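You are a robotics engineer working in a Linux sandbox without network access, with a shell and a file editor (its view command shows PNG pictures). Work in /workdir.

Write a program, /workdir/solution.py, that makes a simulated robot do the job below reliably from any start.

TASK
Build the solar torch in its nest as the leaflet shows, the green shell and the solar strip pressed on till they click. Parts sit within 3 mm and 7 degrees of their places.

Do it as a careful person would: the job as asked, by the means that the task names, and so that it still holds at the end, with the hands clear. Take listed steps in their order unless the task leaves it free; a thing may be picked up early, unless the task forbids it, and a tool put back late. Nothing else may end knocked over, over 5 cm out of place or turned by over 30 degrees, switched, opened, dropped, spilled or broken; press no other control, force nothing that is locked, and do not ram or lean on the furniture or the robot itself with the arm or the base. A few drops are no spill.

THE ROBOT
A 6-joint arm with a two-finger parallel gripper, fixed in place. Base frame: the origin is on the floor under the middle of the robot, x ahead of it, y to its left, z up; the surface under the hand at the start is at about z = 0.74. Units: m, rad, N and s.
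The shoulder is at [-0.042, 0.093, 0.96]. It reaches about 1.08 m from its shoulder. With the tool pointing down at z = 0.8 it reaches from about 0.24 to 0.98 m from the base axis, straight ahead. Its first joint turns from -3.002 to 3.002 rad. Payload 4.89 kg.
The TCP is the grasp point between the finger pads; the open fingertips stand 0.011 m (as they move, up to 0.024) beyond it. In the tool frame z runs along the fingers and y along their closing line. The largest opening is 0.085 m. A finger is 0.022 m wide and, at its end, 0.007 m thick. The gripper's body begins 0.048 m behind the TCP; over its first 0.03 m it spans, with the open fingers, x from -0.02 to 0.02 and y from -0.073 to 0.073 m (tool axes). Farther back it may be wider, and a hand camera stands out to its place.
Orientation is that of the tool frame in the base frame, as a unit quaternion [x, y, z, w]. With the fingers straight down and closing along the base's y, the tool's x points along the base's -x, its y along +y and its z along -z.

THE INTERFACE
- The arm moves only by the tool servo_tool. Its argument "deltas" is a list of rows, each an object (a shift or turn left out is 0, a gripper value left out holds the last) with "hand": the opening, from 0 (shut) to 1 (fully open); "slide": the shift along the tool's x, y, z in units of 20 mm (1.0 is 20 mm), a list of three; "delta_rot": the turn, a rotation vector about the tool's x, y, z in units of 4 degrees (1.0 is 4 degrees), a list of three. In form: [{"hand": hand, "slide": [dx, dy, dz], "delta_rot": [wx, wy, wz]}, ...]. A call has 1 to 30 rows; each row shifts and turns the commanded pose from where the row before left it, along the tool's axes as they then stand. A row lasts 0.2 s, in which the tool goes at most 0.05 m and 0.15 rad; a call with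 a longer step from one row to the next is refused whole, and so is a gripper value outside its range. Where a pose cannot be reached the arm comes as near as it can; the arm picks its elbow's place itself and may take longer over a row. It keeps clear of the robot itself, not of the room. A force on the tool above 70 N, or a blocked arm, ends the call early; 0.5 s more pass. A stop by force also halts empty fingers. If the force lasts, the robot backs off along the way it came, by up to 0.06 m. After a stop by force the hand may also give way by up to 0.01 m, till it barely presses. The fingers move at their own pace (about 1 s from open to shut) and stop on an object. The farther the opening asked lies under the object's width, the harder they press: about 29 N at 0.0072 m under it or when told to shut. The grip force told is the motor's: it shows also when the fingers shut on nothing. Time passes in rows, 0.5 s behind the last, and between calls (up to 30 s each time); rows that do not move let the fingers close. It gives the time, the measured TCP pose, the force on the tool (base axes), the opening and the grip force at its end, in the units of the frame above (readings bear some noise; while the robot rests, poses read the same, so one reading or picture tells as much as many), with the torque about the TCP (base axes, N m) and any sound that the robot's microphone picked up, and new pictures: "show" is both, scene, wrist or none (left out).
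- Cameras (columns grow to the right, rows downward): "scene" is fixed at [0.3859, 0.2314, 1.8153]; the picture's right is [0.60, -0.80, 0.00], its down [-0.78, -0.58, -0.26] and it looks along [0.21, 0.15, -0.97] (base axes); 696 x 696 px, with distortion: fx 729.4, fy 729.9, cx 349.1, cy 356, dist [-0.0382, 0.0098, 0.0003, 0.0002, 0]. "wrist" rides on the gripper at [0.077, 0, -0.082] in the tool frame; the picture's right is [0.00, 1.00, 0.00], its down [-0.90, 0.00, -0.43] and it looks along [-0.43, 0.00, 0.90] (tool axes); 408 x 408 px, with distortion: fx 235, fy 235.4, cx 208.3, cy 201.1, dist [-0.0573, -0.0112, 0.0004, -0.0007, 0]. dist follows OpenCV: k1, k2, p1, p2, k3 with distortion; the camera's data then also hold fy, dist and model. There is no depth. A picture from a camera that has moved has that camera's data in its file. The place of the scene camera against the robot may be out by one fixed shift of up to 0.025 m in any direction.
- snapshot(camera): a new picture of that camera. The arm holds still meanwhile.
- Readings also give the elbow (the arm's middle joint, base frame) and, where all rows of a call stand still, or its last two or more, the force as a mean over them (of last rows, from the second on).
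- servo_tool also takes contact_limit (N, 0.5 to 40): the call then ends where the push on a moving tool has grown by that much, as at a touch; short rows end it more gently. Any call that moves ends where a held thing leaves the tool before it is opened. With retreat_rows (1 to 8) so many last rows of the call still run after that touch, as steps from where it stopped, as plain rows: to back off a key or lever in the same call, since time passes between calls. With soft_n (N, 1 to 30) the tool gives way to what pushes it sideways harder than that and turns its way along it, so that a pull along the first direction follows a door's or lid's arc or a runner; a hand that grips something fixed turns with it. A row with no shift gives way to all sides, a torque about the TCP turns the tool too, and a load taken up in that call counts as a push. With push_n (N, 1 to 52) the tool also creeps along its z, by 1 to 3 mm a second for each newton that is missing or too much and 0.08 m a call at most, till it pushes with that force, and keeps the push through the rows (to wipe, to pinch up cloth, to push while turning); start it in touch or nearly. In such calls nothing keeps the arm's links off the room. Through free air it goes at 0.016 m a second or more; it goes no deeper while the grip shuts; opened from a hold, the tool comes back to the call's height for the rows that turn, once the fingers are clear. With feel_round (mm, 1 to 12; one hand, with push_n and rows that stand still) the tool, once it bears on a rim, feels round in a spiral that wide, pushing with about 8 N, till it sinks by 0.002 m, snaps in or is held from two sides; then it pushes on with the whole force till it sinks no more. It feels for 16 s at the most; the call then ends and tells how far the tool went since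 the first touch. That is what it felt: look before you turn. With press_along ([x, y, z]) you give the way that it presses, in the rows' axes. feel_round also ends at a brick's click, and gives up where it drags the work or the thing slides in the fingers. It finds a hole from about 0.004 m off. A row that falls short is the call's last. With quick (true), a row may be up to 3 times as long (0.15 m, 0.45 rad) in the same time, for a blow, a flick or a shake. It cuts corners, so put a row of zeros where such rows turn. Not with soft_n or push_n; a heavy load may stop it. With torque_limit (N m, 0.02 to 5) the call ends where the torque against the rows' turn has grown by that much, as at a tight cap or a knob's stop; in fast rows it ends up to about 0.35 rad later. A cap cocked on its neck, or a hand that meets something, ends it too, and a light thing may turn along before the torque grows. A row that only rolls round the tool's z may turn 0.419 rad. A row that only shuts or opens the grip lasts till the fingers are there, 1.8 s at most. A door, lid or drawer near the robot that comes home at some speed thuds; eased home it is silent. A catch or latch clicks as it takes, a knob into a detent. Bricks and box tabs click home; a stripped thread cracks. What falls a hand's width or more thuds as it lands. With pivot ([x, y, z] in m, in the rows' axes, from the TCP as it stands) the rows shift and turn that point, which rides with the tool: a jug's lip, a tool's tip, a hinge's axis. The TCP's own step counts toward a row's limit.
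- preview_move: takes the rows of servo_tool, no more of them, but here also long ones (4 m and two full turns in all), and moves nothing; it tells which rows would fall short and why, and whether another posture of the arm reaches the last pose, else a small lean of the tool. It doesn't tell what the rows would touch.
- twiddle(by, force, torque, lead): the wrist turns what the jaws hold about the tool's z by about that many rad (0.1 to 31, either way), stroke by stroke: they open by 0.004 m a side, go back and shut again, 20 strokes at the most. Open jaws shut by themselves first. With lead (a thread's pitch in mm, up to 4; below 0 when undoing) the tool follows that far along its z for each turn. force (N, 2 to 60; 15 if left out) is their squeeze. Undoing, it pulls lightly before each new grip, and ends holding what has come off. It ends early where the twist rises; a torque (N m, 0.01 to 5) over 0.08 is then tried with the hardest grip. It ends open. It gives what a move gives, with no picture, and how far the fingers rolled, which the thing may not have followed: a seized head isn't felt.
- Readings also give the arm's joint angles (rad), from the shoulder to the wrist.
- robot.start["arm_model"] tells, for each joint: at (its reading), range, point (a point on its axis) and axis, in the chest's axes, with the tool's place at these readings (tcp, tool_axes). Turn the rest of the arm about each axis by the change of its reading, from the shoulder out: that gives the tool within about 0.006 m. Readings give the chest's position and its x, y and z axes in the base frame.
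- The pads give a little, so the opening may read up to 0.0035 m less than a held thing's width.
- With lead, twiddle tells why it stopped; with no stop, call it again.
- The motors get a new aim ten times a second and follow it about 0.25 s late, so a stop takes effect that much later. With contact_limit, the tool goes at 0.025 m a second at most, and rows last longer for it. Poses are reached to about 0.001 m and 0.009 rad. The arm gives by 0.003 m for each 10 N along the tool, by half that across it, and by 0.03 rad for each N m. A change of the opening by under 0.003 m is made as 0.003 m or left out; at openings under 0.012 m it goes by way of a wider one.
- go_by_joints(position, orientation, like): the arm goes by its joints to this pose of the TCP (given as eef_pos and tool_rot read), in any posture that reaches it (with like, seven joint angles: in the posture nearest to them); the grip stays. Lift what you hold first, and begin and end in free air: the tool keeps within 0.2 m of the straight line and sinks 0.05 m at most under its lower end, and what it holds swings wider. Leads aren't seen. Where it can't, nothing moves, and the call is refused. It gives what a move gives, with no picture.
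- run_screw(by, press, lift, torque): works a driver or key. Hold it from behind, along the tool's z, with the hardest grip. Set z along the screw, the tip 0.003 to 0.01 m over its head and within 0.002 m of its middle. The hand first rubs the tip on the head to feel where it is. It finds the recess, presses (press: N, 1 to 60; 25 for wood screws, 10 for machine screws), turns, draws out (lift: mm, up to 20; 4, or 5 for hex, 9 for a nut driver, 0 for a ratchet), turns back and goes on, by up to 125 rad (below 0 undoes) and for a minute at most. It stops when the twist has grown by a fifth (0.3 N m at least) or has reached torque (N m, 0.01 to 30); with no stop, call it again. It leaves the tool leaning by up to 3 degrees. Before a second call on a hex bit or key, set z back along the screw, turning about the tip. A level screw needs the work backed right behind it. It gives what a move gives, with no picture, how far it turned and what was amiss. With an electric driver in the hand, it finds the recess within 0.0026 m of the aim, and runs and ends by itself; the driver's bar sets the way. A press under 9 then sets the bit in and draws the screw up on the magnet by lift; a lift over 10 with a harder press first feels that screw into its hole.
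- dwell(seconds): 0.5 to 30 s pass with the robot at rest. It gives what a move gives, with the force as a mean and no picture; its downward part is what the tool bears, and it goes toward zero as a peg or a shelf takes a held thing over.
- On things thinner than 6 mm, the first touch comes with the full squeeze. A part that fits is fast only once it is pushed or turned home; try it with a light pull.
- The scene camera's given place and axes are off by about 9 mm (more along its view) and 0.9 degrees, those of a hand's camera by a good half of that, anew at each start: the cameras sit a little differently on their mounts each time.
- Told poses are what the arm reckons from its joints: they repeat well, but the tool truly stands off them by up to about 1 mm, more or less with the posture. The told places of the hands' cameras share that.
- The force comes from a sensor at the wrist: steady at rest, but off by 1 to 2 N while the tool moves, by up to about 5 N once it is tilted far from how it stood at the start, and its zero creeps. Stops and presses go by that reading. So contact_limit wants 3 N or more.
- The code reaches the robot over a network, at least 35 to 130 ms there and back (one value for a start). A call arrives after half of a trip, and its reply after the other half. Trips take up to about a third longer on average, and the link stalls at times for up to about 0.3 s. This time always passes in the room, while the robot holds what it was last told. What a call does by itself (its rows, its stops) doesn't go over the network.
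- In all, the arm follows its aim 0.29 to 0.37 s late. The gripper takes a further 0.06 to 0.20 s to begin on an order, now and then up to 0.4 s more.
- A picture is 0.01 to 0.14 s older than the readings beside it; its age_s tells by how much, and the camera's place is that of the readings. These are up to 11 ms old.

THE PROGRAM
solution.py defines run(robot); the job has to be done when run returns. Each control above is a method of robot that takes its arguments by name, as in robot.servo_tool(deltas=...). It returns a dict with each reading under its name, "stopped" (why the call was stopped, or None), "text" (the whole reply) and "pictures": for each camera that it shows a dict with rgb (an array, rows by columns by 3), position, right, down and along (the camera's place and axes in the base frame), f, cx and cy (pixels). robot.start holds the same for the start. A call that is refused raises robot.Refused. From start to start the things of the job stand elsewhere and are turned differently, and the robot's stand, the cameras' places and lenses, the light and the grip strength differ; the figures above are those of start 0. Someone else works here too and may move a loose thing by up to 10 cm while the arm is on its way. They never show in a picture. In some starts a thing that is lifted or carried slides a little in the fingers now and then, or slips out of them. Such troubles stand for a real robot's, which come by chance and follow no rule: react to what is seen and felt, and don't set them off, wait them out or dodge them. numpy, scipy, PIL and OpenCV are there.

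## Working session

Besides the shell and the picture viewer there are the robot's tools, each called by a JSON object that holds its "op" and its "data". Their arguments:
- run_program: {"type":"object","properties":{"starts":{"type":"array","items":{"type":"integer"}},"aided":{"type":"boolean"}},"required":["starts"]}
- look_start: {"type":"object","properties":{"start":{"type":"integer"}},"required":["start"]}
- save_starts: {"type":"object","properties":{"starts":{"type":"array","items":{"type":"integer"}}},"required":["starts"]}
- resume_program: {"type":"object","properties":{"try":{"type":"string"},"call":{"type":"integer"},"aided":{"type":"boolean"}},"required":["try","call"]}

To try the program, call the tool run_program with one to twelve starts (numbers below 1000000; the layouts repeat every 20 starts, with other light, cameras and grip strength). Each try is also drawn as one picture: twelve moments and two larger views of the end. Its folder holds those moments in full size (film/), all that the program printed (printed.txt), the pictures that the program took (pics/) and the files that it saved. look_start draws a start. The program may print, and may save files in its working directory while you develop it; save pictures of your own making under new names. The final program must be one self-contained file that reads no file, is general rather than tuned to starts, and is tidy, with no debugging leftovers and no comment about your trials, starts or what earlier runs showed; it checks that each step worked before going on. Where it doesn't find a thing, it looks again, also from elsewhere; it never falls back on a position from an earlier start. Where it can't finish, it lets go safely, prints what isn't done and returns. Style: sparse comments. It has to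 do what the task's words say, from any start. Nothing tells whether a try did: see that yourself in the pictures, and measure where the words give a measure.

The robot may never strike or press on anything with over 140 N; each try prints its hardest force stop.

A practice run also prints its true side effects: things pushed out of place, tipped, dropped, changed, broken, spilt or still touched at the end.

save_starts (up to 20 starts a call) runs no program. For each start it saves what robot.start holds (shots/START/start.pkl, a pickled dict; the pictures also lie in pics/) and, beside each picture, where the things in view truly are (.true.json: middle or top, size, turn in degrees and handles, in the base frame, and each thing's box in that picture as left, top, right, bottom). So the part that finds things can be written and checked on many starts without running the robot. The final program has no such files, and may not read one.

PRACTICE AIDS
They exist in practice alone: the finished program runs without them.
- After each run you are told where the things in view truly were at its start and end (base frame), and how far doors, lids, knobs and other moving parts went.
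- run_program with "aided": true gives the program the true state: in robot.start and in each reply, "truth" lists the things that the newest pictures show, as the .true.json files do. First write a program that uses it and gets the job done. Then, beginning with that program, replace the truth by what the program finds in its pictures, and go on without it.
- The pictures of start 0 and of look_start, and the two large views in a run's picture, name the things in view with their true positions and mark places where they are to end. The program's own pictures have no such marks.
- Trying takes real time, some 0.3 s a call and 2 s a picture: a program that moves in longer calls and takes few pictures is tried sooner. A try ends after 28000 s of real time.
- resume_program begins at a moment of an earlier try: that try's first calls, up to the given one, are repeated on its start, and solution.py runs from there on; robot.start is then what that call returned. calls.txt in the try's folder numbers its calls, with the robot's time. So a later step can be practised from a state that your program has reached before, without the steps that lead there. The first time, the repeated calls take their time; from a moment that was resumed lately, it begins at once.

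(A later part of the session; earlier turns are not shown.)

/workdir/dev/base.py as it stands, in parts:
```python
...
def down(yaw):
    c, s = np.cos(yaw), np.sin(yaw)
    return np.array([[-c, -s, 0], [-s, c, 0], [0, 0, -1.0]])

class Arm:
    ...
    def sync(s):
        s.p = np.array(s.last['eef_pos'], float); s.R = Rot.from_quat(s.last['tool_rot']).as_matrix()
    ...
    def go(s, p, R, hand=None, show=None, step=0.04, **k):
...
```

View /workdir/pics/a.png

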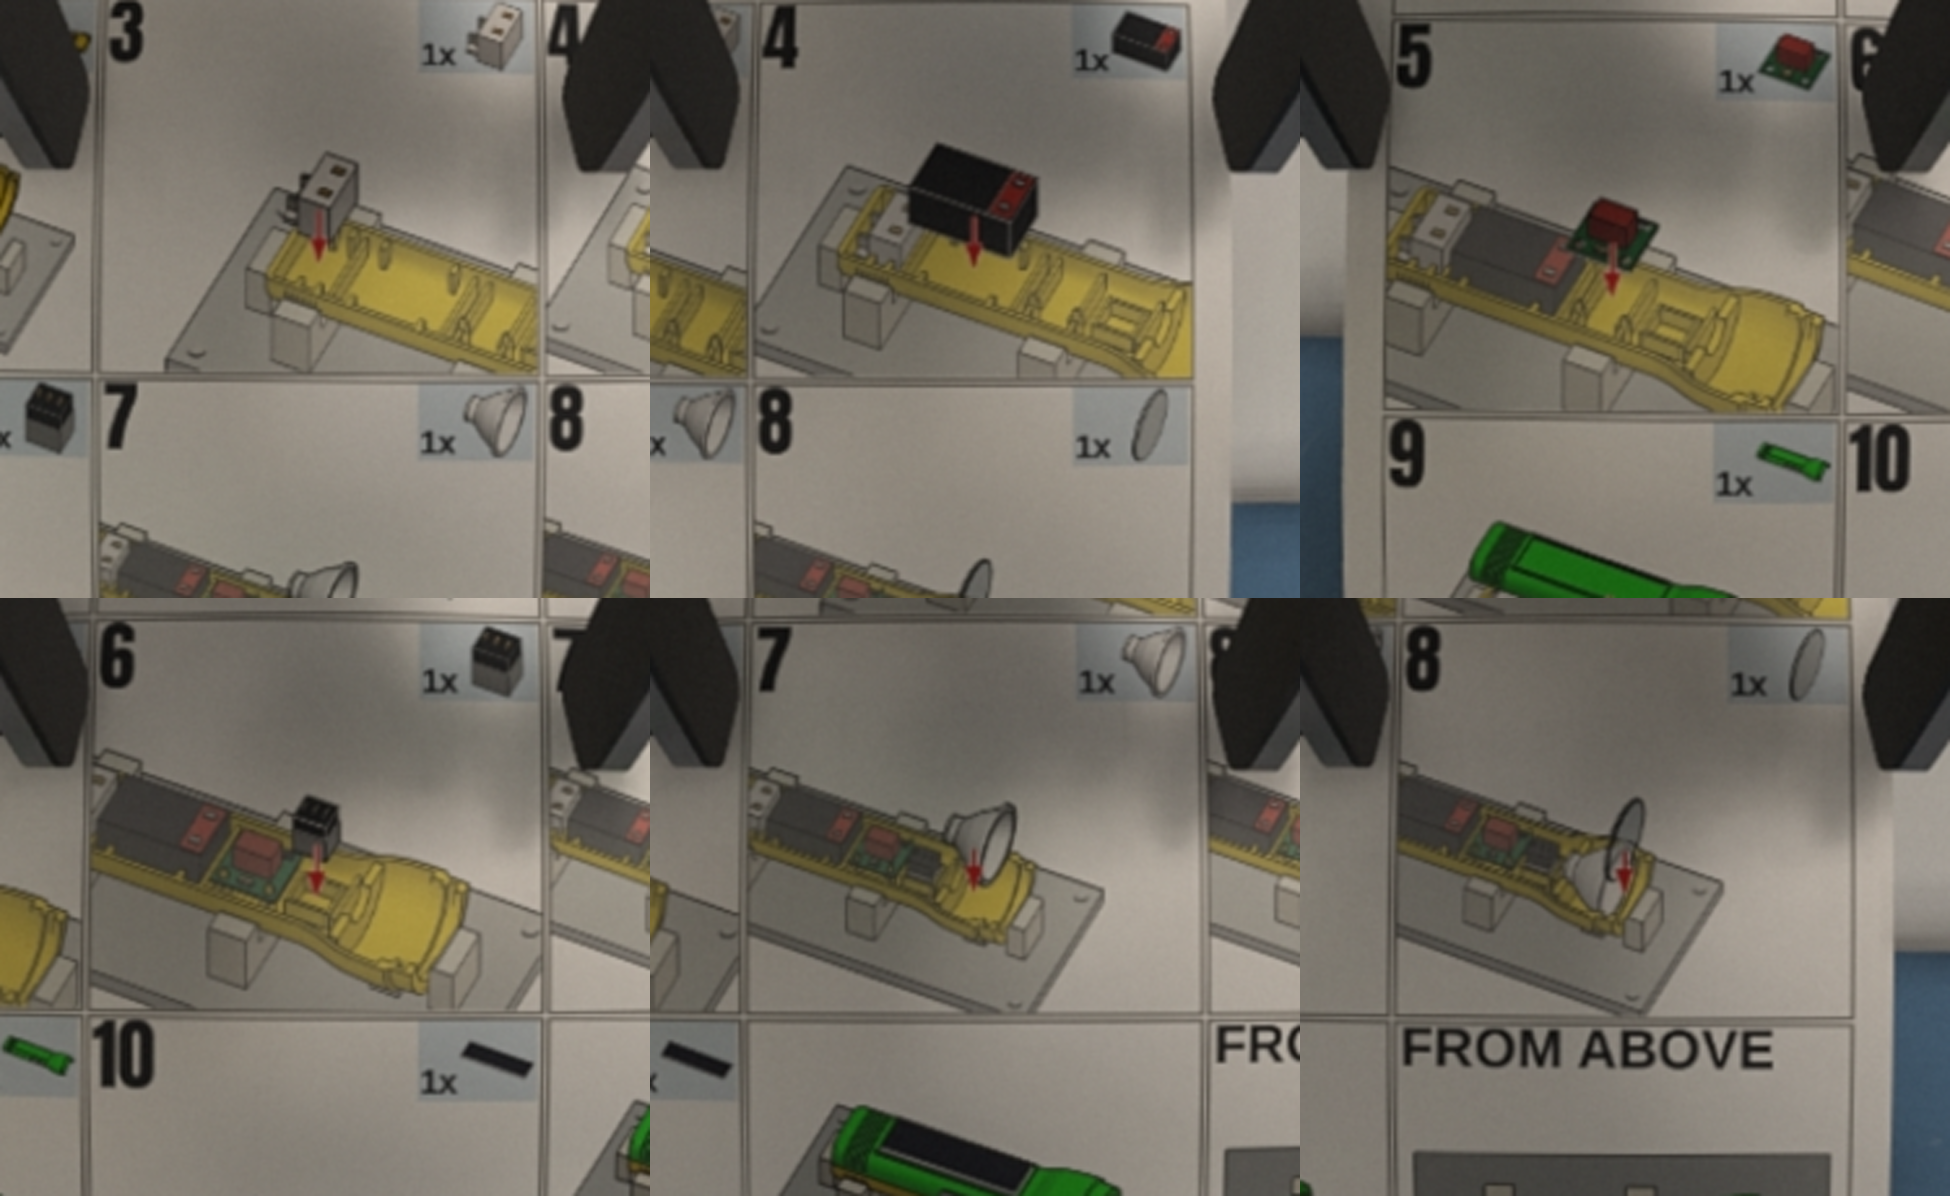

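View /workdir/pics/b.png

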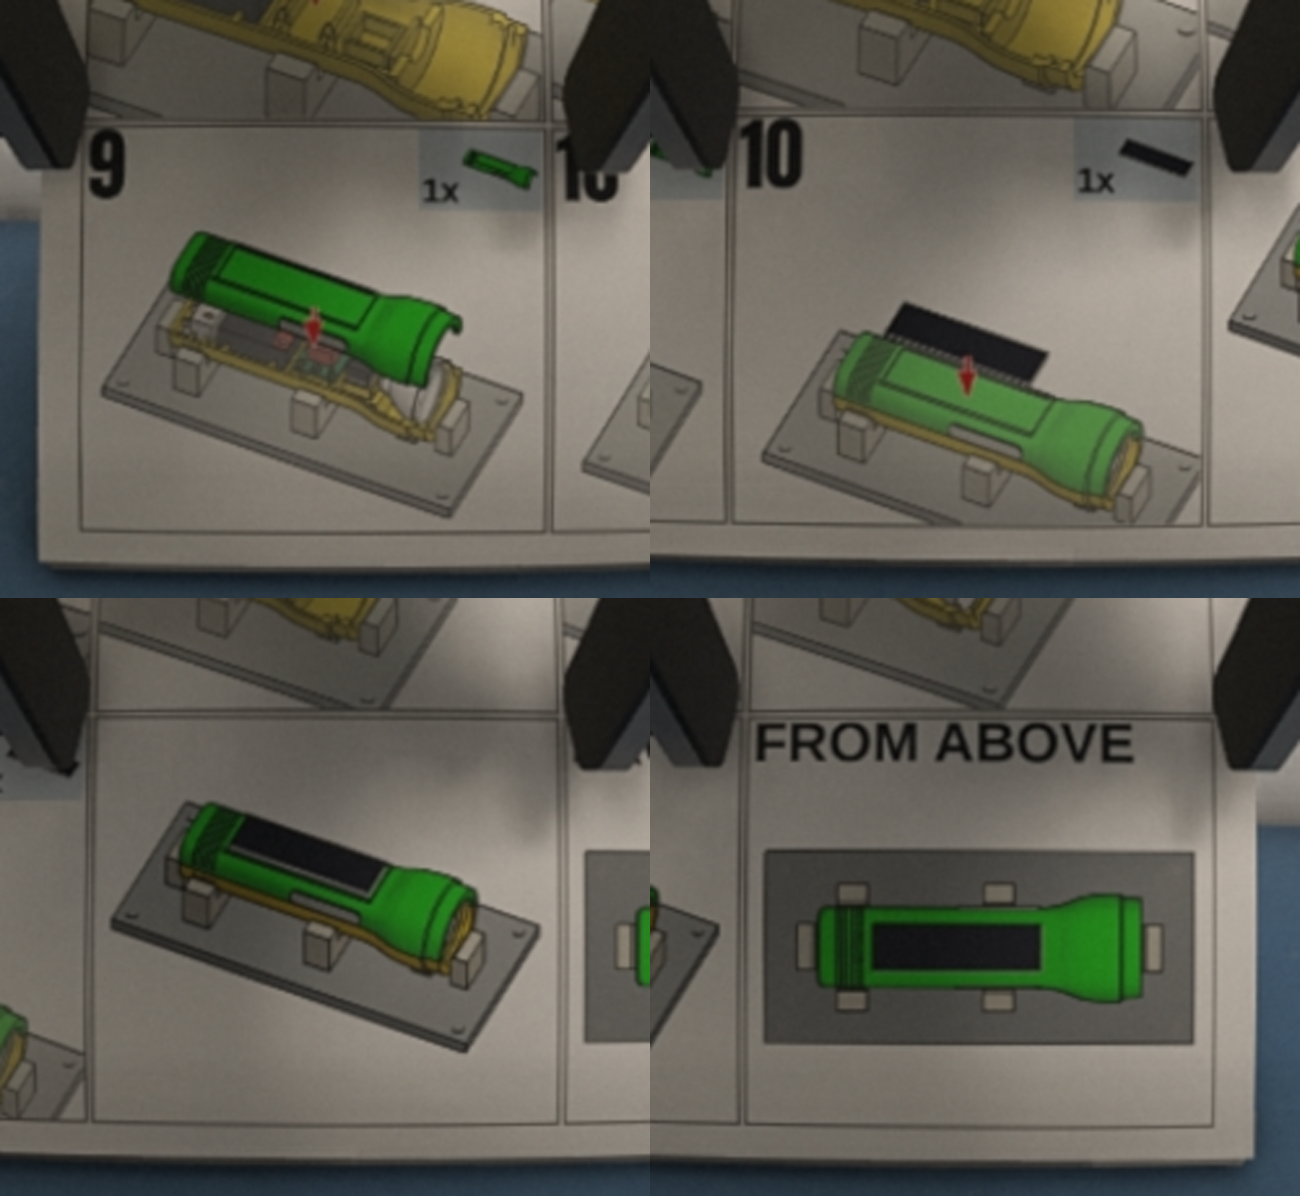

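```bash
cd /workdir; cat dev/base.py > solution.py; cat >> solution.py <<'EOF'

CAM = np.array([0.077, 0, -0.082]); ALONG = np.array([-0.432, 0, 0.902])
def run(robot):
    a = Arm(robot)
    h = np.radians(45)
    R0 = down(h); p0 = np.array([0.5, 0.2, 0.80])
    def rep(tag):
        w = Rot.from_matrix(Rot.from_quat(a.last['tool_rot']).as_matrix() @ R0.T).as_rotvec()
        print(tag, np.round((np.array(a.last['eef_pos']) - p0) * 1e3, 1), np.round(w * 1e3, 1), a.last['ft_force'], a.last['finger_gap'], a.last['stopped'], a.last['time'])
    a.go(p0, R0); rep('go')
    for i in range(3):
        a.last = robot.servo_tool(deltas=[{}]); rep('zero')
    for i in range(4):
        a.go(p0, R0); rep('fix')
    for i in range(6):
        a.last = robot.servo_tool(deltas=[{'slide': [0.01, 0, 0]}]); rep('x+0.2')
    for i in range(6):
        a.last = robot.servo_tool(deltas=[{'slide': [-0.01, 0, 0]}]); rep('x-0.2')
    for i in range(4):
        a.last = robot.servo_tool(deltas=[{'delta_rot': [0, 0, 0.05]}]); rep('r+3.5')
    a.sync()
    log = []
    for hand in (1, 0.8, 0.6, 0.5, 0.35, 0.2, 0.1, 0.0):
        a.go(p0, R0, hand=hand)
        r = robot.servo_tool(deltas=[{'hand': hand}] * 3, show='wrist'); log.append(('finger', r))
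        a.last = r; a.sync()
        a.go(p0 - [0, 0, 0.03], R0)
        a.go(p0 - [0, 0, 0.055], R0, step=0.001, contact_limit=4); rep(f'touch {hand}')
        print(a.last['text'].split('\n')[-1], a.last['eef_pos'])
        a.last = robot.dwell(seconds=0.5); rep('dwell')
    a.go(p0 + [0, 0, 0.08], R0, hand=1)
    nest = np.array([0.591, 0.391, 0.755])
    for yaw, tilt, dist, off in [(0, 0, .2, 0), (0, 20, .2, 0), (0, -15, .2, 0), (0, 0, .3, 0), (0, 10, .15, 0.05), (0, 10, .15, -0.05), (45, 0, .2, 0), (90, 0, .2, 0), (90, 20, .2, 0), (90, -15, .2, 0), (135, 10, .2, 0), (180, 0, .2, 0), (180, 20, .2, 0), (90, 10, .25, 0), (0, 10, .25, 0), (-45, 0, .2, 0), (-90, 0, .2, 0), (-90, 20, .2, 0), (-90, -15, .2, 0), (-135, 10, .2, 0)]:
        R = down(h + np.radians(yaw)) @ Rot.from_rotvec([0, np.radians(tilt), 0]).as_matrix()
        p = nest + off * np.array([.707, -.707, 0]) - R @ (CAM + dist * ALONG)
        r = a.go(p, R, show='wrist'); log.append(('nest', r))
        print(yaw, tilt, np.round((r['eef_pos'] - p) * 1e3, 1), np.round(Rot.from_matrix(a.R @ R.T).as_rotvec() * 1e3, 1), r['stopped'], r['joint angles'])
    pickle.dump(log, open('log.pkl', 'wb'))
EOF
```

```text
(no output)
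```

{"op": "run_program", "data": {"starts": [0], "aided": true}}

```text
start 0: the program ran to its end; ended at 121 s after 85 calls; force stops 0; side effects: none; picture: runs/004_start0/film.png
truly, at the start (base frame, m): lower shell middle [0.568, 0.514, 0.75], turned -34.0 degrees; charging pin block middle [0.792, 0.212, 0.751], turned 149.0 degrees; torch battery middle [0.726, 0.336, 0.751], turned 118.0 degrees; circuit board middle [0.721, 0.454, 0.747], turned 61.0 degrees; switch block middle [0.661, 0.409, 0.75], turned -132.0 degrees; lamp cup middle [0.743, 0.173, 0.771], turned -135.0 degrees; round lens middle [0.699, 0.218, 0.771], turned -45.0 degrees; upper shell middle [0.506, 0.736, 0.754], turned 87.0 degrees; solar strip middle [0.818, 0.103, 0.76], turned -45.0 degrees
truly, at the end (base frame, m): lower shell middle [0.568, 0.514, 0.75], turned -34.0 degrees; charging pin block middle [0.792, 0.212, 0.751], turned 149.0 degrees; torch battery middle [0.726, 0.336, 0.751], turned 118.0 degrees; circuit board middle [0.721, 0.454, 0.747], turned 61.0 degrees; switch block middle [0.661, 0.409, 0.75], turned -132.0 degrees; lamp cup middle [0.743, 0.173, 0.771], turned -135.0 degrees; round lens middle [0.699, 0.218, 0.771], turned -45.0 degrees; upper shell middle [0.506, 0.736, 0.754], turned 87.0 degrees; solar strip middle [0.818, 0.103, 0.76], turned -45.0 degrees; leaflet middle [0.867, 0.519, 0.873], turned -44.0 degrees
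sked; the commanded pose now lies on the row's line, as far along as the tool got [0.4998, 0.2003, 0.7646]
dwell [ -0.2   0.3 -35.4] [-2.9 -3.4  3.1] [0.1, 0.6, 0.1] 0.0088 None 75.7
touch 0.0 [ -0.4   0.3 -36.1] [-2.9 -3.4  3.1] [-0.2, 0.3, 0.6] 0.0 stopped in row 9: the force on the tool changed by as much as was asked; the commanded pose now lies on the row's line, as far along as the tool got 81.9
stopped in row 9: the force on the tool changed by as much as was asked; the commanded pose now lies on the row's line, as far along as the tool got [0.4996, 0.2003, 0.7639]
dwell [ -0.4   0.3 -36.1] [-2.9 -3.4  3.1] [-0.1, 0.2, 0.5] 0.0 None 83.0
0 0 [-0.7 -0.1 -0.3] [ 0.8 -1.8  3.1] None [0.424, 0.538, 0.0, 1.66, 2.199, 1.571, -0.365]
0 20 [ 0.3 -0.5  0.8] [ 0.6 -5.  -1.2] None [0.48, 0.775, 0.0, 1.194, 1.639, 1.676, -0.288]
0 -15 [0.2 0.1 0.4] [-1.8  4.8 -0.5] None [0.368, 0.443, 0.0, 1.941, 2.62, 1.466, -0.403]
0 0 [-0.6 -0.3  0.1] [ 5.2 -2.2  0.5] None [0.398, 0.337, 0.0, 1.7, 2.039, 1.567, -0.387]
0 10 [ 0.1 -1.1 -1.1] [-4.2  1.5  0. ] None [0.394, 0.752, 0.0, 1.389, 1.976, 1.639, -0.384]
0 10 [0.1 1.  0. ] [-4.6 -3.2 -2.3] None [0.532, 0.723, 0.0, 1.44, 1.993, 1.62, -0.25]
45 0 [ 0.6 -0.4  0.1] [5.7 2.8 2.8] None [0.414, 0.546, 0.0, 1.644, 2.19, 1.566, -1.159]
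90 0 [-0.7 -0.4 -0.5] [ 0.4  6.3 -5. ] None [0.415, 0.56, 0.0, 1.618, 2.173, 1.567, -1.937]
90 20 [0.3 0.3 1.4] [ 2.7 -4.4  4.5] None [0.592, 0.576, 0.0, 1.669, 2.32, 1.913, -1.78]
90 -15 [ 1.  -0.2 -0.5] [-3.9  0.4  1.2] None [0.297, 0.606, 0.0, 1.546, 2.026, 1.346, -2.075]
135 10 [-1.  -0.6 -0.4] [4.  0.3 0.3] None [0.463, 0.51, 0.0, 1.77, 2.436, 1.646, -2.684]
180 0 [-8.5 -1.3 -0.1] [  31.   -85.3 -416.6] None [0.449, 0.538, 0.0, 1.689, 2.313, 1.599, -3.063]
180 20 [15.2 23.8  2.5] [-160.6  209.5 -418.1] None [0.45, 0.538, 0.0, 1.689, 2.313, 1.599, -3.061]
90 10 [-0.6 -0.4  0.3] [-0.1 -7.5 -1.2] None [0.485, 0.496, 0.0, 1.611, 2.164, 1.74, -1.874]
0 10 [ 0.2  0.4 -0.5] [-2.5 -2.1  2. ] None [0.45, 0.564, 0.0, 1.436, 1.836, 1.632, -0.333]
-45 0 [-0.4 -0.3  0. ] [ 2.  6. -4.] None [0.435, 0.541, 0.0, 1.649, 2.189, 1.567, 0.436]
-90 0 [ 0.  -0.1 -0.1] [-1.8  0.8  4. ] None [0.445, 0.555, 0.0, 1.628, 2.182, 1.573, 1.225]
-90 20 [ 0.   0.8 -0.6] [ 2.2 -4.4  3.6] None [0.283, 0.609, 0.0, 1.539, 1.979, 1.265, 1.037]
-90 -15 [-0.4 -0.4  0.4] [-3.   2.2 -4.2] None [0.576, 0.571, 0.0, 1.663, 2.285, 1.827, 1.358]
-135 10 [0.1 0.6 1. ] [-0.4 -4.3  1. ] None [0.358, 0.515, 0.0, 1.726, 2.306, 1.408, 1.932]
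```

```bash
cd /workdir; cat runs/004_start0/printed.txt
```

```text
go [ 0.2 -0.9 -0.1] [-2.3  5.5  0.5] [-0.2, 0.1, -0.3] 0.0853 None 2.9
zero [ 0.3 -0.7 -0.3] [-4.1  4.8 -1.4] [0.0, 0.3, -0.1] 0.0853 None 3.8
zero [ 0.3 -0.7 -0.2] [-4.1  4.8 -1.4] [0.1, 0.3, -0.2] 0.0853 None 4.7
zero [ 0.3 -0.7 -0.3] [-4.1  4.8 -1.4] [-0.1, 0.2, -0.1] 0.0853 None 5.5
fix [-0.2  0.2 -0.1] [ 2.3 -5.5 -1.4] [0.3, 0.1, -0.1] 0.0853 None 6.4
fix [-0.3  0.2 -0.1] [ 1.5 -3.7 -1.4] [0.4, 0.3, -0.2] 0.0853 None 7.3
fix [-0.3  0.2 -0.2] [-3.4  2.9 -1.4] [0.2, 0.0, -0.4] 0.0853 None 8.2
fix [0.9 0.1 0.7] [-3.4  2.9 -1.4] [-0.1, -0.2, -0.4] 0.0853 None 9.1
x+0.2 [0.9 0.2 0.6] [-3.4  2.9 -1.4] [0.0, -0.3, -0.4] 0.0853 None 10.0
x+0.2 [0.9 0.2 0.6] [-3.4  2.9 -1.4] [-0.2, -0.2, -0.2] 0.0853 None 10.9
x+0.2 [ 0.2 -0.6  0.7] [-3.4  2.9 -1.4] [-0.1, 0.0, -0.4] 0.0853 None 11.8
x+0.2 [ 0.2 -0.6  0.6] [-3.4  2.9 -1.4] [-0.1, 0.2, -0.3] 0.0853 None 12.7
x+0.2 [ 0.2 -0.6  0.6] [-3.4  2.9 -1.4] [-0.2, 0.1, -0.5] 0.0853 None 13.5
x+0.2 [ 0.2 -0.6  0.6] [-3.4  2.9 -1.4] [-0.1, 0.0, -0.4] 0.0853 None 14.4
x-0.2 [ 0.2 -0.6  0.6] [-3.4  2.9 -1.4] [0.0, 0.2, -0.5] 0.0853 None 15.3
x-0.2 [ 0.2 -0.6  0.6] [-3.4  2.9 -1.4] [-0.1, 0.2, -0.5] 0.0853 None 16.2
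x-0.2 [ 0.2 -0.6  0.6] [-3.4  2.9 -1.4] [0.0, 0.1, -0.6] 0.0853 None 17.1
x-0.2 [ 0.2 -0.6  0.6] [-3.4  2.9 -1.4] [0.0, 0.0, -0.6] 0.0853 None 18.0
x-0.2 [0.7 0.  0.5] [-3.4  2.9 -1.4] [0.1, 0.1, -0.4] 0.0853 None 18.9
x-0.2 [0.8 0.  0.5] [-3.4  2.9 -1.4] [0.0, 0.0, -0.7] 0.0853 None 19.8
r+3.5 [0.8 0.  0.5] [-3.4  2.9 -1.4] [0.1, 0.4, -0.4] 0.0853 None 20.6
r+3.5 [0.8 0.  0.6] [-3.4  2.9 -1.4] [0.0, 0.0, -0.5] 0.0853 None 21.5
r+3.5 [0.8 0.  0.5] [-3.4  2.9 -1.4] [-0.1, 0.2, -0.6] 0.0853 None 22.4
r+3.5 [0.8 0.  0.6] [ -3.4   2.9 -12.1] [0.0, 0.2, -0.2] 0.0853 None 23.3
touch 1 [ -0.2   0.  -49. ] [ 0.8 -1.8 -1.4] [0.1, 0.0, 0.3] 0.0853 stopped in row 22: the force on the tool changed by as much as was asked; the commanded pose now lies on the row's line, as far along as the tool got 31.3
stopped in row 22: the force on the tool changed by as much as was asked; the commanded pose now lies on the row's line, as far along as the tool got [0.4998, 0.2, 0.751]
dwell [ -0.2   0.  -49. ] [ 0.8 -1.8 -1.4] [0.2, -0.4, 0.2] 0.0853 None 32.4
touch 0.8 [  0.6  -0.7 -43. ] [-0.8  1.8 -1.4] [-1.0, 0.3, 0.7] 0.0685 stopped in row 17: the force on the tool changed by as much as was asked; the commanded pose now lies on the row's line, as far along as the tool got 39.6
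stopped in row 17: the force on the tool changed by as much as was asked; the commanded pose now lies on the row's line, as far along as the tool got [0.5006, 0.1993, 0.757]
dwell [  0.6  -0.7 -42.9] [-0.8  1.8 -1.4] [-0.7, 0.3, 0.5] 0.0685 None 40.6
touch 0.6 [ -0.3   0.9 -39.1] [-0.8  1.8 -1.4] [-0.1, 0.6, 0.1] 0.0512 stopped in row 12: the force on the tool changed by as much as was asked; the commanded pose now lies on the row's line, as far along as the tool got 46.9
stopped in row 12: the force on the tool changed by as much as was asked; the commanded pose now lies on the row's line, as far along as the tool got [0.4997, 0.2009, 0.7609]
dwell [ -0.2   0.9 -39.1] [-0.8  1.8 -1.4] [-0.5, 0.5, 0.3] 0.0512 None 48.0
touch 0.5 [ -0.6  -0.4 -37.7] [ 3.4 -2.9  5. ] [0.2, -0.2, 0.6] 0.0424 stopped in row 11: the force on the tool changed by as much as was asked; the commanded pose now lies on the row's line, as far along as the tool got 54.5
stopped in row 11: the force on the tool changed by as much as was asked; the commanded pose now lies on the row's line, as far along as the tool got [0.4994, 0.1996, 0.7623]
dwell [ -0.6  -0.4 -37.6] [ 2.6 -1.1  3.1] [-0.2, -0.4, 0.4] 0.0424 None 55.5
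touch 0.35 [  0.2   0.3 -36.5] [ 3.4 -2.9  5. ] [-0.2, 0.5, 0.5] 0.0304 stopped in row 9: the force on the tool changed by as much as was asked; the commanded pose now lies on the row's line, as far along as the tool got 61.6
stopped in row 9: the force on the tool changed by as much as was asked; the commanded pose now lies on the row's line, as far along as the tool got [0.5002, 0.2003, 0.7635]
dwell [  0.2   0.2 -36.5] [ 3.4 -2.9  3.1] [-0.1, 0.6, 0.4] 0.0304 None 62.6
touch 0.2 [ -0.4  -0.6 -35.6] [-2.9 -3.4  5. ] [0.1, 0.3, 0.0] 0.0172 stopped in row 8: the force on the tool changed by as much as was asked; the commanded pose now lies on the row's line, as far along as the tool got 68.5
stopped in row 8: the force on the tool changed by as much as was asked; the commanded pose now lies on the row's line, as far along as the tool got [0.4996, 0.1994, 0.7644]
dwell [ -0.4  -0.6 -35.6] [-2.9 -3.4  5. ] [0.1, 0.1, 0.4] 0.0172 None 69.5
touch 0.1 [ -0.2   0.3 -35.4] [-2.9 -3.4  3.1] [0.0, 0.3, 0.2] 0.0088 stopped in row 7: the force on the tool changed by as much as was asked; the commanded pose now lies on the row's line, as far along as the tool got 74.7
stopped in row 7: the force on the tool changed by as much as was asked; the commanded pose now lies on the row's line, as far along as the tool got [0.4998, 0.2003, 0.7646]
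dwell [ -0.2   0.3 -35.4] [-2.9 -3.4  3.1] [0.1, 0.6, 0.1] 0.0088 None 75.7
touch 0.0 [ -0.4   0.3 -36.1] [-2.9 -3.4  3.1] [-0.2, 0.3, 0.6] 0.0 stopped in row 9: the force on the tool changed by as much as was asked; the commanded pose now lies on the row's line, as far along as the tool got 81.9
stopped in row 9: the force on the tool changed by as much as was asked; the commanded pose now lies on the row's line, as far along as the tool got [0.4996, 0.2003, 0.7639]
dwell [ -0.4   0.3 -36.1] [-2.9 -3.4  3.1] [-0.1, 0.2, 0.5] 0.0 None 83.0
0 0 [-0.7 -0.1 -0.3] [ 0.8 -1.8  3.1] None [0.424, 0.538, 0.0, 1.66, 2.199, 1.571, -0.365]
0 20 [ 0.3 -0.5  0.8] [ 0.6 -5.  -1.2] None [0.48, 0.775, 0.0, 1.194, 1.639, 1.676, -0.288]
0 -15 [0.2 0.1 0.4] [-1.8  4.8 -0.5] None [0.368, 0.443, 0.0, 1.941, 2.62, 1.466, -0.403]
0 0 [-0.6 -0.3  0.1] [ 5.2 -2.2  0.5] None [0.398, 0.337, 0.0, 1.7, 2.039, 1.567, -0.387]
0 10 [ 0.1 -1.1 -1.1] [-4.2  1.5  0. ] None [0.394, 0.752, 0.0, 1.389, 1.976, 1.639, -0.384]
0 10 [0.1 1.  0. ] [-4.6 -3.2 -2.3] None [0.532, 0.723, 0.0, 1.44, 1.993, 1.62, -0.25]
45 0 [ 0.6 -0.4  0.1] [5.7 2.8 2.8] None [0.414, 0.546, 0.0, 1.644, 2.19, 1.566, -1.159]
90 0 [-0.7 -0.4 -0.5] [ 0.4  6.3 -5. ] None [0.415, 0.56, 0.0, 1.618, 2.173, 1.567, -1.937]
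90 20 [0.3 0.3 1.4] [ 2.7 -4.4  4.5] None [0.592, 0.576, 0.0, 1.669, 2.32, 1.913, -1.78]
90 -15 [ 1.  -0.2 -0.5] [-3.9  0.4  1.2] None [0.297, 0.606, 0.0, 1.546, 2.026, 1.346, -2.075]
135 10 [-1.  -0.6 -0.4] [4.  0.3 0.3] None [0.463, 0.51, 0.0, 1.77, 2.436, 1.646, -2.684]
180 0 [-8.5 -1.3 -0.1] [  31.   -85.3 -416.6] None [0.449, 0.538, 0.0, 1.689, 2.313, 1.599, -3.063]
180 20 [15.2 23.8  2.5] [-160.6  209.5 -418.1] None [0.45, 0.538, 0.0, 1.689, 2.313, 1.599, -3.061]
90 10 [-0.6 -0.4  0.3] [-0.1 -7.5 -1.2] None [0.485, 0.496, 0.0, 1.611, 2.164, 1.74, -1.874]
0 10 [ 0.2  0.4 -0.5] [-2.5 -2.1  2. ] None [0.45, 0.564, 0.0, 1.436, 1.836, 1.632, -0.333]
-45 0 [-0.4 -0.3  0. ] [ 2.  6. -4.] None [0.435, 0.541, 0.0, 1.649, 2.189, 1.567, 0.436]
-90 0 [ 0.  -0.1 -0.1] [-1.8  0.8  4. ] None [0.445, 0.555, 0.0, 1.628, 2.182, 1.573, 1.225]
-90 20 [ 0.   0.8 -0.6] [ 2.2 -4.4  3.6] None [0.283, 0.609, 0.0, 1.539, 1.979, 1.265, 1.037]
-90 -15 [-0.4 -0.4  0.4] [-3.   2.2 -4.2] None [0.576, 0.571, 0.0, 1.663, 2.285, 1.827, 1.358]
-135 10 [0.1 0.6 1. ] [-0.4 -4.3  1. ] None [0.358, 0.515, 0.0, 1.726, 2.306, 1.408, 1.932]
```

```bash
cd /workdir; cat dev/base.py > solution.py; cat >> solution.py <<'EOF'

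def run(robot):
    a = Arm(robot)
    R0 = down(0.0); p0 = np.array([0.5, 0.2, 0.85])
    a.go(p0, R0)
    C = np.zeros(6)
    def st():
        w = Rot.from_matrix(R0.T @ Rot.from_quat(a.last['tool_rot']).as_matrix()).as_rotvec()
        return np.r_[R0.T @ (np.array(a.last['eef_pos']) - p0), w] * 1e3
    def mv(d, n=1, **k):
        d = np.array(d, float); s0 = st()
        a.last = robot.servo_tool(deltas=[{'slide': list(d[:3] / 20 / n), 'delta_rot': list(d[3:] / 69.813 / n)}] * n, **k)
        C[:] += d
        print(np.round(d, 1), 'C', np.round(C, 1), 'moved', np.round(st() - s0, 1), 'err', np.round(st() - C, 1))
    np.set_printoptions(linewidth=200, suppress=True)
    mv([0] * 6)
    for i in range(16): mv([.25, 0, 0, 0, 0, 0])
    for i in range(10): mv([-.25, 0, 0, 0, 0, 0])
    for d in (1.3, -1.3, 1.5, -1.5, 2.5, -2.5, 3.3, -3.3, 5.4, -5.4, 10.3, -10.3, 20.5, -20.5): mv([0, d, 0, 0, 0, 0])
    for i in range(12): mv([0, 0, 0, 0, 0, 3])
    for d in (15, -15, 25, -25, 36, -36, 104, -104): mv([0, 0, 0, 0, 0, d])
    for i in range(8): mv([0, 0, .3, 0, 0, 0], contact_limit=5)
    for i in range(8): mv([0, .3, 0, 0, 0, 0], soft_n=5)
EOF
```

```text
(no output)
```

{"op": "run_program", "data": {"starts": [0], "aided": true}}

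```text
start 0: the program ran to its end; ended at 71 s after 78 calls; force stops 0; side effects: none; picture: runs/005_start0/film.png
truly, at the start (base frame, m): lower shell middle [0.568, 0.514, 0.75], turned -34.0 degrees; charging pin block middle [0.792, 0.212, 0.751], turned 149.0 degrees; torch battery middle [0.726, 0.336, 0.751], turned 118.0 degrees; circuit board middle [0.721, 0.454, 0.747], turned 61.0 degrees; switch block middle [0.661, 0.409, 0.75], turned -132.0 degrees; lamp cup middle [0.743, 0.173, 0.771], turned -135.0 degrees; round lens middle [0.699, 0.218, 0.771], turned -45.0 degrees; upper shell middle [0.506, 0.736, 0.754], turned 87.0 degrees; solar strip middle [0.818, 0.103, 0.76], turned -45.0 degrees
truly, at the end (base frame, m): lower shell middle [0.568, 0.514, 0.75], turned -34.0 degrees; charging pin block middle [0.792, 0.212, 0.751], turned 149.0 degrees; torch battery middle [0.726, 0.336, 0.751], turned 118.0 degrees; circuit board middle [0.721, 0.454, 0.747], turned 61.0 degrees; switch block middle [0.661, 0.409, 0.75], turned -132.0 degrees; lamp cup middle [0.743, 0.173, 0.771], turned -135.0 degrees; round lens middle [0.699, 0.218, 0.771], turned -45.0 degrees; upper shell middle [0.506, 0.736, 0.754], turned 87.0 degrees; solar strip middle [0.818, 0.103, 0.76], turned -45.0 degrees
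.   0.  -2. ]
[  0.   0.   0.   0.   0. -36.] C [ 1.5  0.   0.   0.   0.  36. ] moved [  0.   -0.1   0.    0.    0.  -36. ] err [-0.2 -0.7  0.4  0.   0.  -2. ]
[  0.   0.   0.   0.   0. 104.] C [  1.5   0.    0.    0.    0.  140. ] moved [  0.    0.    0.    0.    0.  108.2] err [-0.2 -0.7  0.4  0.   0.   2.2]
[   0.    0.    0.    0.    0. -104.] C [ 1.5  0.   0.   0.   0.  36. ] moved [   0.     0.     0.     0.     0.  -106.2] err [-0.2 -0.7  0.4  0.   0.  -0. ]
[0.  0.  0.3 0.  0.  0. ] C [ 1.5  0.   0.3  0.   0.  36. ] moved [0. 0. 0. 0. 0. 2.] err [-0.2 -0.7  0.1  0.   0.   2. ]
[0.  0.  0.3 0.  0.  0. ] C [ 1.5  0.   0.6  0.   0.  36. ] moved [0. 0. 0. 0. 0. 0.] err [-0.2 -0.7 -0.2  0.   0.   2. ]
[0.  0.  0.3 0.  0.  0. ] C [ 1.5  0.   0.9  0.   0.  36. ] moved [0. 0. 0. 0. 0. 0.] err [-0.2 -0.7 -0.5  0.   0.   2. ]
[0.  0.  0.3 0.  0.  0. ] C [ 1.5  0.   1.2  0.   0.  36. ] moved [ 0.  -0.1  1.2  0.   0.   0. ] err [-0.2 -0.8  0.4  0.   0.   2. ]
[0.  0.  0.3 0.  0.  0. ] C [ 1.5  0.   1.5  0.   0.  36. ] moved [-0.1  0.  -0.1  0.   0.   0. ] err [-0.3 -0.8 -0.   0.   0.   2. ]
[0.  0.  0.3 0.  0.  0. ] C [ 1.5  0.   1.8  0.   0.  36. ] moved [0. 0. 0. 0. 0. 0.] err [-0.3 -0.8 -0.3  0.   0.   2. ]
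[0.  0.  0.3 0.  0.  0. ] C [ 1.5  0.   2.1  0.   0.  36. ] moved [0.1 0.  0.7 0.  0.  0. ] err [-0.2 -0.8  0.1  0.   0.   2. ]
[0.  0.  0.3 0.  0.  0. ] C [ 1.5  0.   2.4  0.   0.  36. ] moved [0. 0. 0. 0. 0. 0.] err [-0.2 -0.8 -0.2  0.   0.   2. ]
[0.  0.3 0.  0.  0.  0. ] C [ 1.5  0.3  2.4  0.   0.  36. ] moved [0. 0. 0. 0. 0. 0.] err [-0.2 -1.1 -0.2  0.   0.   2. ]
[0.  0.3 0.  0.  0.  0. ] C [ 1.5  0.6  2.4  0.   0.  36. ] moved [0.  1.3 0.2 0.  0.  0. ] err [-0.2 -0.1 -0.   0.   0.   2. ]
[0.  0.3 0.  0.  0.  0. ] C [ 1.5  0.9  2.4  0.   0.  36. ] moved [0. 0. 0. 0. 0. 0.] err [-0.2 -0.4 -0.   0.   0.   2. ]
[0.  0.3 0.  0.  0.  0. ] C [ 1.5  1.2  2.4  0.   0.  36. ] moved [-0.1  0.  -0.1  0.   0.   0. ] err [-0.3 -0.7 -0.1  0.   0.   2. ]
[0.  0.3 0.  0.  0.  0. ] C [ 1.5  1.5  2.4  0.   0.  36. ] moved [0.  0.  0.1 0.  0.  0. ] err [-0.3 -1.  -0.   0.   0.   2. ]
[0.  0.3 0.  0.  0.  0. ] C [ 1.5  1.8  2.4  0.   0.  36. ] moved [0.5 1.  0.2 0.  0.  0. ] err [ 0.2 -0.3  0.2  0.   0.   2. ]
[0.  0.3 0.  0.  0.  0. ] C [ 1.5  2.1  2.4  0.   0.  36. ] moved [-1.   0.8 -0.2  0.   0.   0. ] err [-0.8  0.2 -0.   0.   0.   2. ]
[0.  0.3 0.  0.  0.  0. ] C [ 1.5  2.4  2.4  0.   0.  36. ] moved [0.  0.  0.1 0.  0.  0. ] err [-0.8 -0.1  0.1  0.   0.   2. ]
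```

```bash
cd /workdir; cat runs/005_start0/printed.txt | tr -s ' ' | head -55
```

```text
[0. 0. 0. 0. 0. 0.] C [0. 0. 0. 0. 0. 0.] moved [ 0.4 0.5 -0.2 4. -4. 0. ] err [-0.1 0. 0.1 2. -2. -2. ]
[0.2 0. 0. 0. 0. 0. ] C [0.2 0. 0. 0. 0. 0. ] moved [ 0. 0. 0. -2. 2. -0.] err [-0.3 0. 0.1 0. 0. -2. ]
[0.2 0. 0. 0. 0. 0. ] C [0.5 0. 0. 0. 0. 0. ] moved [ 0.6 -0.3 0.1 0. -2. 0. ] err [ 0. -0.3 0.2 0. -2. -2. ]
[0.2 0. 0. 0. 0. 0. ] C [0.8 0. 0. 0. 0. 0. ] moved [ 0. 0. 0. 0. 2. -0.] err [-0.2 -0.3 0.2 0. 0. -2. ]
[0.2 0. 0. 0. 0. 0. ] C [1. 0. 0. 0. 0. 0.] moved [0. 0. 0. 0. 0. 0.] err [-0.5 -0.3 0.2 0. 0. -2. ]
[0.2 0. 0. 0. 0. 0. ] C [1.2 0. 0. 0. 0. 0. ] moved [0. 0. 0. 0. 0. 0.] err [-0.7 -0.3 0.2 0. 0. -2. ]
[0.2 0. 0. 0. 0. 0. ] C [1.5 0. 0. 0. 0. 0. ] moved [0.9 0.3 0. 2. 0. 0. ] err [-0.1 0. 0.2 2. 0. -2. ]
[0.2 0. 0. 0. 0. 0. ] C [1.8 0. 0. 0. 0. 0. ] moved [ 0. 0. 0. -2. 0. -0.] err [-0.3 0. 0.2 0. 0. -2. ]
[0.2 0. 0. 0. 0. 0. ] C [2. 0. 0. 0. 0. 0.] moved [0. 0. 0. 0. 0. 0.] err [-0.6 0. 0.2 0. 0. -2. ]
[0.2 0. 0. 0. 0. 0. ] C [2.2 0. 0. 0. 0. 0. ] moved [ 0.6 -0.3 0. 0. -2. 0. ] err [-0.2 -0.3 0.2 0. -2. -2. ]
[0.2 0. 0. 0. 0. 0. ] C [2.5 0. 0. 0. 0. 0. ] moved [ 0. 0. 0. 0. 2. -0.] err [-0.5 -0.3 0.2 0. 0. -2. ]
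[0.2 0. 0. 0. 0. 0. ] C [2.8 0. 0. 0. 0. 0. ] moved [0. 0. 0. 0. 0. 0.] err [-0.7 -0.3 0.2 0. 0. -2. ]
[0.2 0. 0. 0. 0. 0. ] C [3. 0. 0. 0. 0. 0.] moved [0. 0. 0. 0. 0. 0.] err [-1. -0.3 0.2 0. 0. -2. ]
[0.2 0. 0. 0. 0. 0. ] C [3.2 0. 0. 0. 0. 0. ] moved [0. 0. 0. 0. 0. 0.] err [-1.2 -0.3 0.2 0. 0. -2. ]
[0.2 0. 0. 0. 0. 0. ] C [3.5 0. 0. 0. 0. 0. ] moved [ 1.3 0. -0.3 0. -2. 0. ] err [-0.2 -0.3 -0.1 0. -2. -2. ]
[0.2 0. 0. 0. 0. 0. ] C [3.8 0. 0. 0. 0. 0. ] moved [-0.1 -0.1 0.1 0. 2. -0. ] err [-0.6 -0.4 0. 0. 0. -2. ]
[0.2 0. 0. 0. 0. 0. ] C [4. 0. 0. 0. 0. 0.] moved [0. 0. 0. 0. 0. 0.] err [-0.8 -0.4 0. 0. 0. -2. ]
[-0.2 0. 0. 0. 0. 0. ] C [3.8 0. 0. 0. 0. 0. ] moved [0. 0. 0. 0. 0. 0.] err [-0.6 -0.4 0. 0. 0. -2. ]
[-0.2 0. 0. 0. 0. 0. ] C [3.5 0. 0. 0. 0. 0. ] moved [-0.1 0. 0. 0. 0. 0. ] err [-0.4 -0.4 0. 0. 0. -2. ]
[-0.2 0. 0. 0. 0. 0. ] C [3.2 0. 0. 0. 0. 0. ] moved [0. 0. 0. 0. 0. 0.] err [-0.2 -0.4 0. 0. 0. -2. ]
[-0.2 0. 0. 0. 0. 0. ] C [3. 0. 0. 0. 0. 0.] moved [-0.7 0.7 0.1 2. 0. 0. ] err [-0.6 0.3 0.1 2. 0. -2. ]
[-0.2 0. 0. 0. 0. 0. ] C [2.8 0. 0. 0. 0. 0. ] moved [-0.1 0. -0.1 -2. 0. -0. ] err [-0.4 0.3 0. 0. 0. -2. ]
[-0.2 0. 0. 0. 0. 0. ] C [2.5 0. 0. 0. 0. 0. ] moved [0.1 0. 0. 0. 0. 0. ] err [-0.1 0.3 0. 0. 0. -2. ]
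[-0.2 0. 0. 0. 0. 0. ] C [2.2 0. 0. 0. 0. 0. ] moved [-0.7 -0.9 0.2 0. 0. 0. ] err [-0.6 -0.6 0.2 0. 0. -2. ]
[-0.2 0. 0. 0. 0. 0. ] C [2. 0. 0. 0. 0. 0.] moved [0.1 0. 0. 0. 0. 0. ] err [-0.2 -0.6 0.2 0. 0. -2. ]
[-0.2 0. 0. 0. 0. 0. ] C [1.8 0. 0. 0. 0. 0. ] moved [0. 0. 0. 0. 0. 0.] err [ 0.1 -0.6 0.2 0. 0. -2. ]
[-0.2 0. 0. 0. 0. 0. ] C [1.5 0. 0. 0. 0. 0. ] moved [0. 0. 0. 0. 0. 0.] err [ 0.3 -0.6 0.2 0. 0. -2. ]
[0. 1.3 0. 0. 0. 0. ] C [1.5 1.3 0. 0. 0. 0. ] moved [-0.1 1.5 0.1 2. 0. 0. ] err [ 0.2 -0.4 0.3 2. 0. -2. ]
[ 0. -1.3 0. 0. 0. 0. ] C [1.5 0. 0. 0. 0. 0. ] moved [-0.7 -0.7 -0.2 -2. 0. -0. ] err [-0.5 0.2 0.1 0. 0. -2. ]
[0. 1.5 0. 0. 0. 0. ] C [1.5 1.5 0. 0. 0. 0. ] moved [ 0.7 0.9 -0.2 2. -2. 0. ] err [ 0.2 -0.4 -0.1 2. -2. -2. ]
[ 0. -1.5 0. 0. 0. 0. ] C [1.5 0. 0. 0. 0. 0. ] moved [-0.8 -0.9 0.2 -2. 2. -0. ] err [-0.6 0.2 0.1 0. 0. -2. ]
[0. 2.5 0. 0. 0. 0. ] C [1.5 2.5 0. 0. 0. 0. ] moved [0.5 2. 0.2 2. 0. 0. ] err [-0.1 -0.3 0.3 2. 0. -2. ]
[ 0. -2.5 0. 0. 0. 0. ] C [1.5 0. 0. 0. 0. 0. ] moved [-0.3 -2.3 -0.2 -2. 0. -0. ] err [-0.4 -0.1 0.1 0. 0. -2. ]
[0. 3.3 0. 0. 0. 0. ] C [1.5 3.3 0. 0. 0. 0. ] moved [0.2 2.6 0.1 2. 0. 0. ] err [-0.2 -0.8 0.2 2. 0. -2. ]
[ 0. -3.3 0. 0. 0. 0. ] C [1.5 0. 0. 0. 0. 0. ] moved [-0.3 -2.5 0.1 -2. 0. -0. ] err [-0.5 0. 0.3 0. 0. -2. ]
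[0. 5.4 0. 0. 0. 0. ] C [1.5 5.4 0. 0. 0. 0. ] moved [ 0.1 5.2 -0.2 2. -2. 0. ] err [-0.4 -0.2 0.1 2. -2. -2. ]
[ 0. -5.4 0. 0. 0. 0. ] C [1.5 0. 0. 0. 0. 0. ] moved [ 0. -5.3 0.2 -2. 2. -0. ] err [-0.4 -0.1 0.3 0. 0. -2. ]
[ 0. 10.3 0. 0. 0. 0. ] C [ 1.5 10.3 0. 0. 0. 0. ] moved [-0.1 10.5 -0.4 2. -2. 0. ] err [-0.5 0.1 -0.1 2. -2. -2. ]
[ 0. -10.3 0. 0. 0. 0. ] C [1.5 0. 0. 0. 0. 0. ] moved [ 0.2 -10.5 0.6 -2. 2. -0. ] err [-0.3 -0.1 0.5 0. 0. -2. ]
[ 0. 20.5 0. 0. 0. 0. ] C [ 1.5 20.5 0. 0. 0. 0. ] moved [ 0. 20.6 -0.3 2. -2. 0. ] err [-0.3 -0. 0.2 2. -2. -2. ]
[ 0. -20.5 0. 0. 0. 0. ] C [1.5 0. 0. 0. 0. 0. ] moved [ 0.5 -20.6 0.3 -2. 2. -0. ] err [ 0.2 -0.1 0.5 0. 0. -2. ]
[0. 0. 0. 0. 0. 3.] C [1.5 0. 0. 0. 0. 3. ] moved [ 0. 0.3 -0.1 2. 0. 0. ] err [ 0.2 0.2 0.4 2. 0. -5. ]
[0. 0. 0. 0. 0. 3.] C [1.5 0. 0. 0. 0. 6. ] moved [-0.5 -0.9 -0.1 -2. 0. 10. ] err [-0.3 -0.7 0.3 0. 0. 2. ]
[0. 0. 0. 0. 0. 3.] C [1.5 0. 0. 0. 0. 9. ] moved [0.1 0.1 0. 0. 0. 0. ] err [-0.2 -0.6 0.3 0. 0. -1. ]
[0. 0. 0. 0. 0. 3.] C [ 1.5 0. 0. 0. 0. 12. ] moved [ 0. 0. 0. 2. 0. -0.] err [-0.2 -0.6 0.3 2. 0. -4. ]
[0. 0. 0. 0. 0. 3.] C [ 1.5 0. 0. 0. 0. 15. ] moved [ 0. 0. 0. -2. 0. 8.] err [-0.2 -0.6 0.3 0. 0. 1. ]
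[0. 0. 0. 0. 0. 3.] C [ 1.5 0. 0. 0. 0. 18. ] moved [0. 0. 0. 0. 0. 0.] err [-0.2 -0.6 0.3 0. 0. -2. ]
[0. 0. 0. 0. 0. 3.] C [ 1.5 0. 0. 0. 0. 21. ] moved [0. 0. 0. 0. 0. 0.] err [-0.2 -0.6 0.3 0. 0. -5. ]
[0. 0. 0. 0. 0. 3.] C [ 1.5 0. 0. 0. 0. 24. ] moved [0. 0. 0. 0. 0. 8.] err [-0.2 -0.6 0.3 0. 0. -0. ]
[0. 0. 0. 0. 0. 3.] C [ 1.5 0. 0. 0. 0. 27. ] moved [0. 0. 0. 0. 0. 0.] err [-0.2 -0.6 0.3 0. 0. -3. ]
[0. 0. 0. 0. 0. 3.] C [ 1.5 0. 0. 0. 0. 30. ] moved [0. 0. 0.1 0. 0. 8. ] err [-0.2 -0.6 0.4 0. 0. 2. ]
[0. 0. 0. 0. 0. 3.] C [ 1.5 0. 0. 0. 0. 33. ] moved [ 0. 0. -0.1 0. 0. 2. ] err [-0.2 -0.6 0.3 0. 0. 1. ]
[0. 0. 0. 0. 0. 3.] C [ 1.5 0. 0. 0. 0. 36. ] moved [0. 0. 0. 0. 0. 0.] err [-0.2 -0.6 0.3 0. 0. -2. ]
[ 0. 0. 0. 0. 0. 15.] C [ 1.5 0. 0. 0. 0. 51. ] moved [ 0. 0. 0.1 0. 0. 16. ] err [-0.2 -0.6 0.4 0. 0. -1. ]
[ 0. 0. 0. 0. 0. -15.] C [ 1.5 0. 0. 0. 0. 36. ] moved [ 0. 0. -0.1 0. 0. -18. ] err [-0.2 -0.6 0.3 0. 0. -4. ]
```

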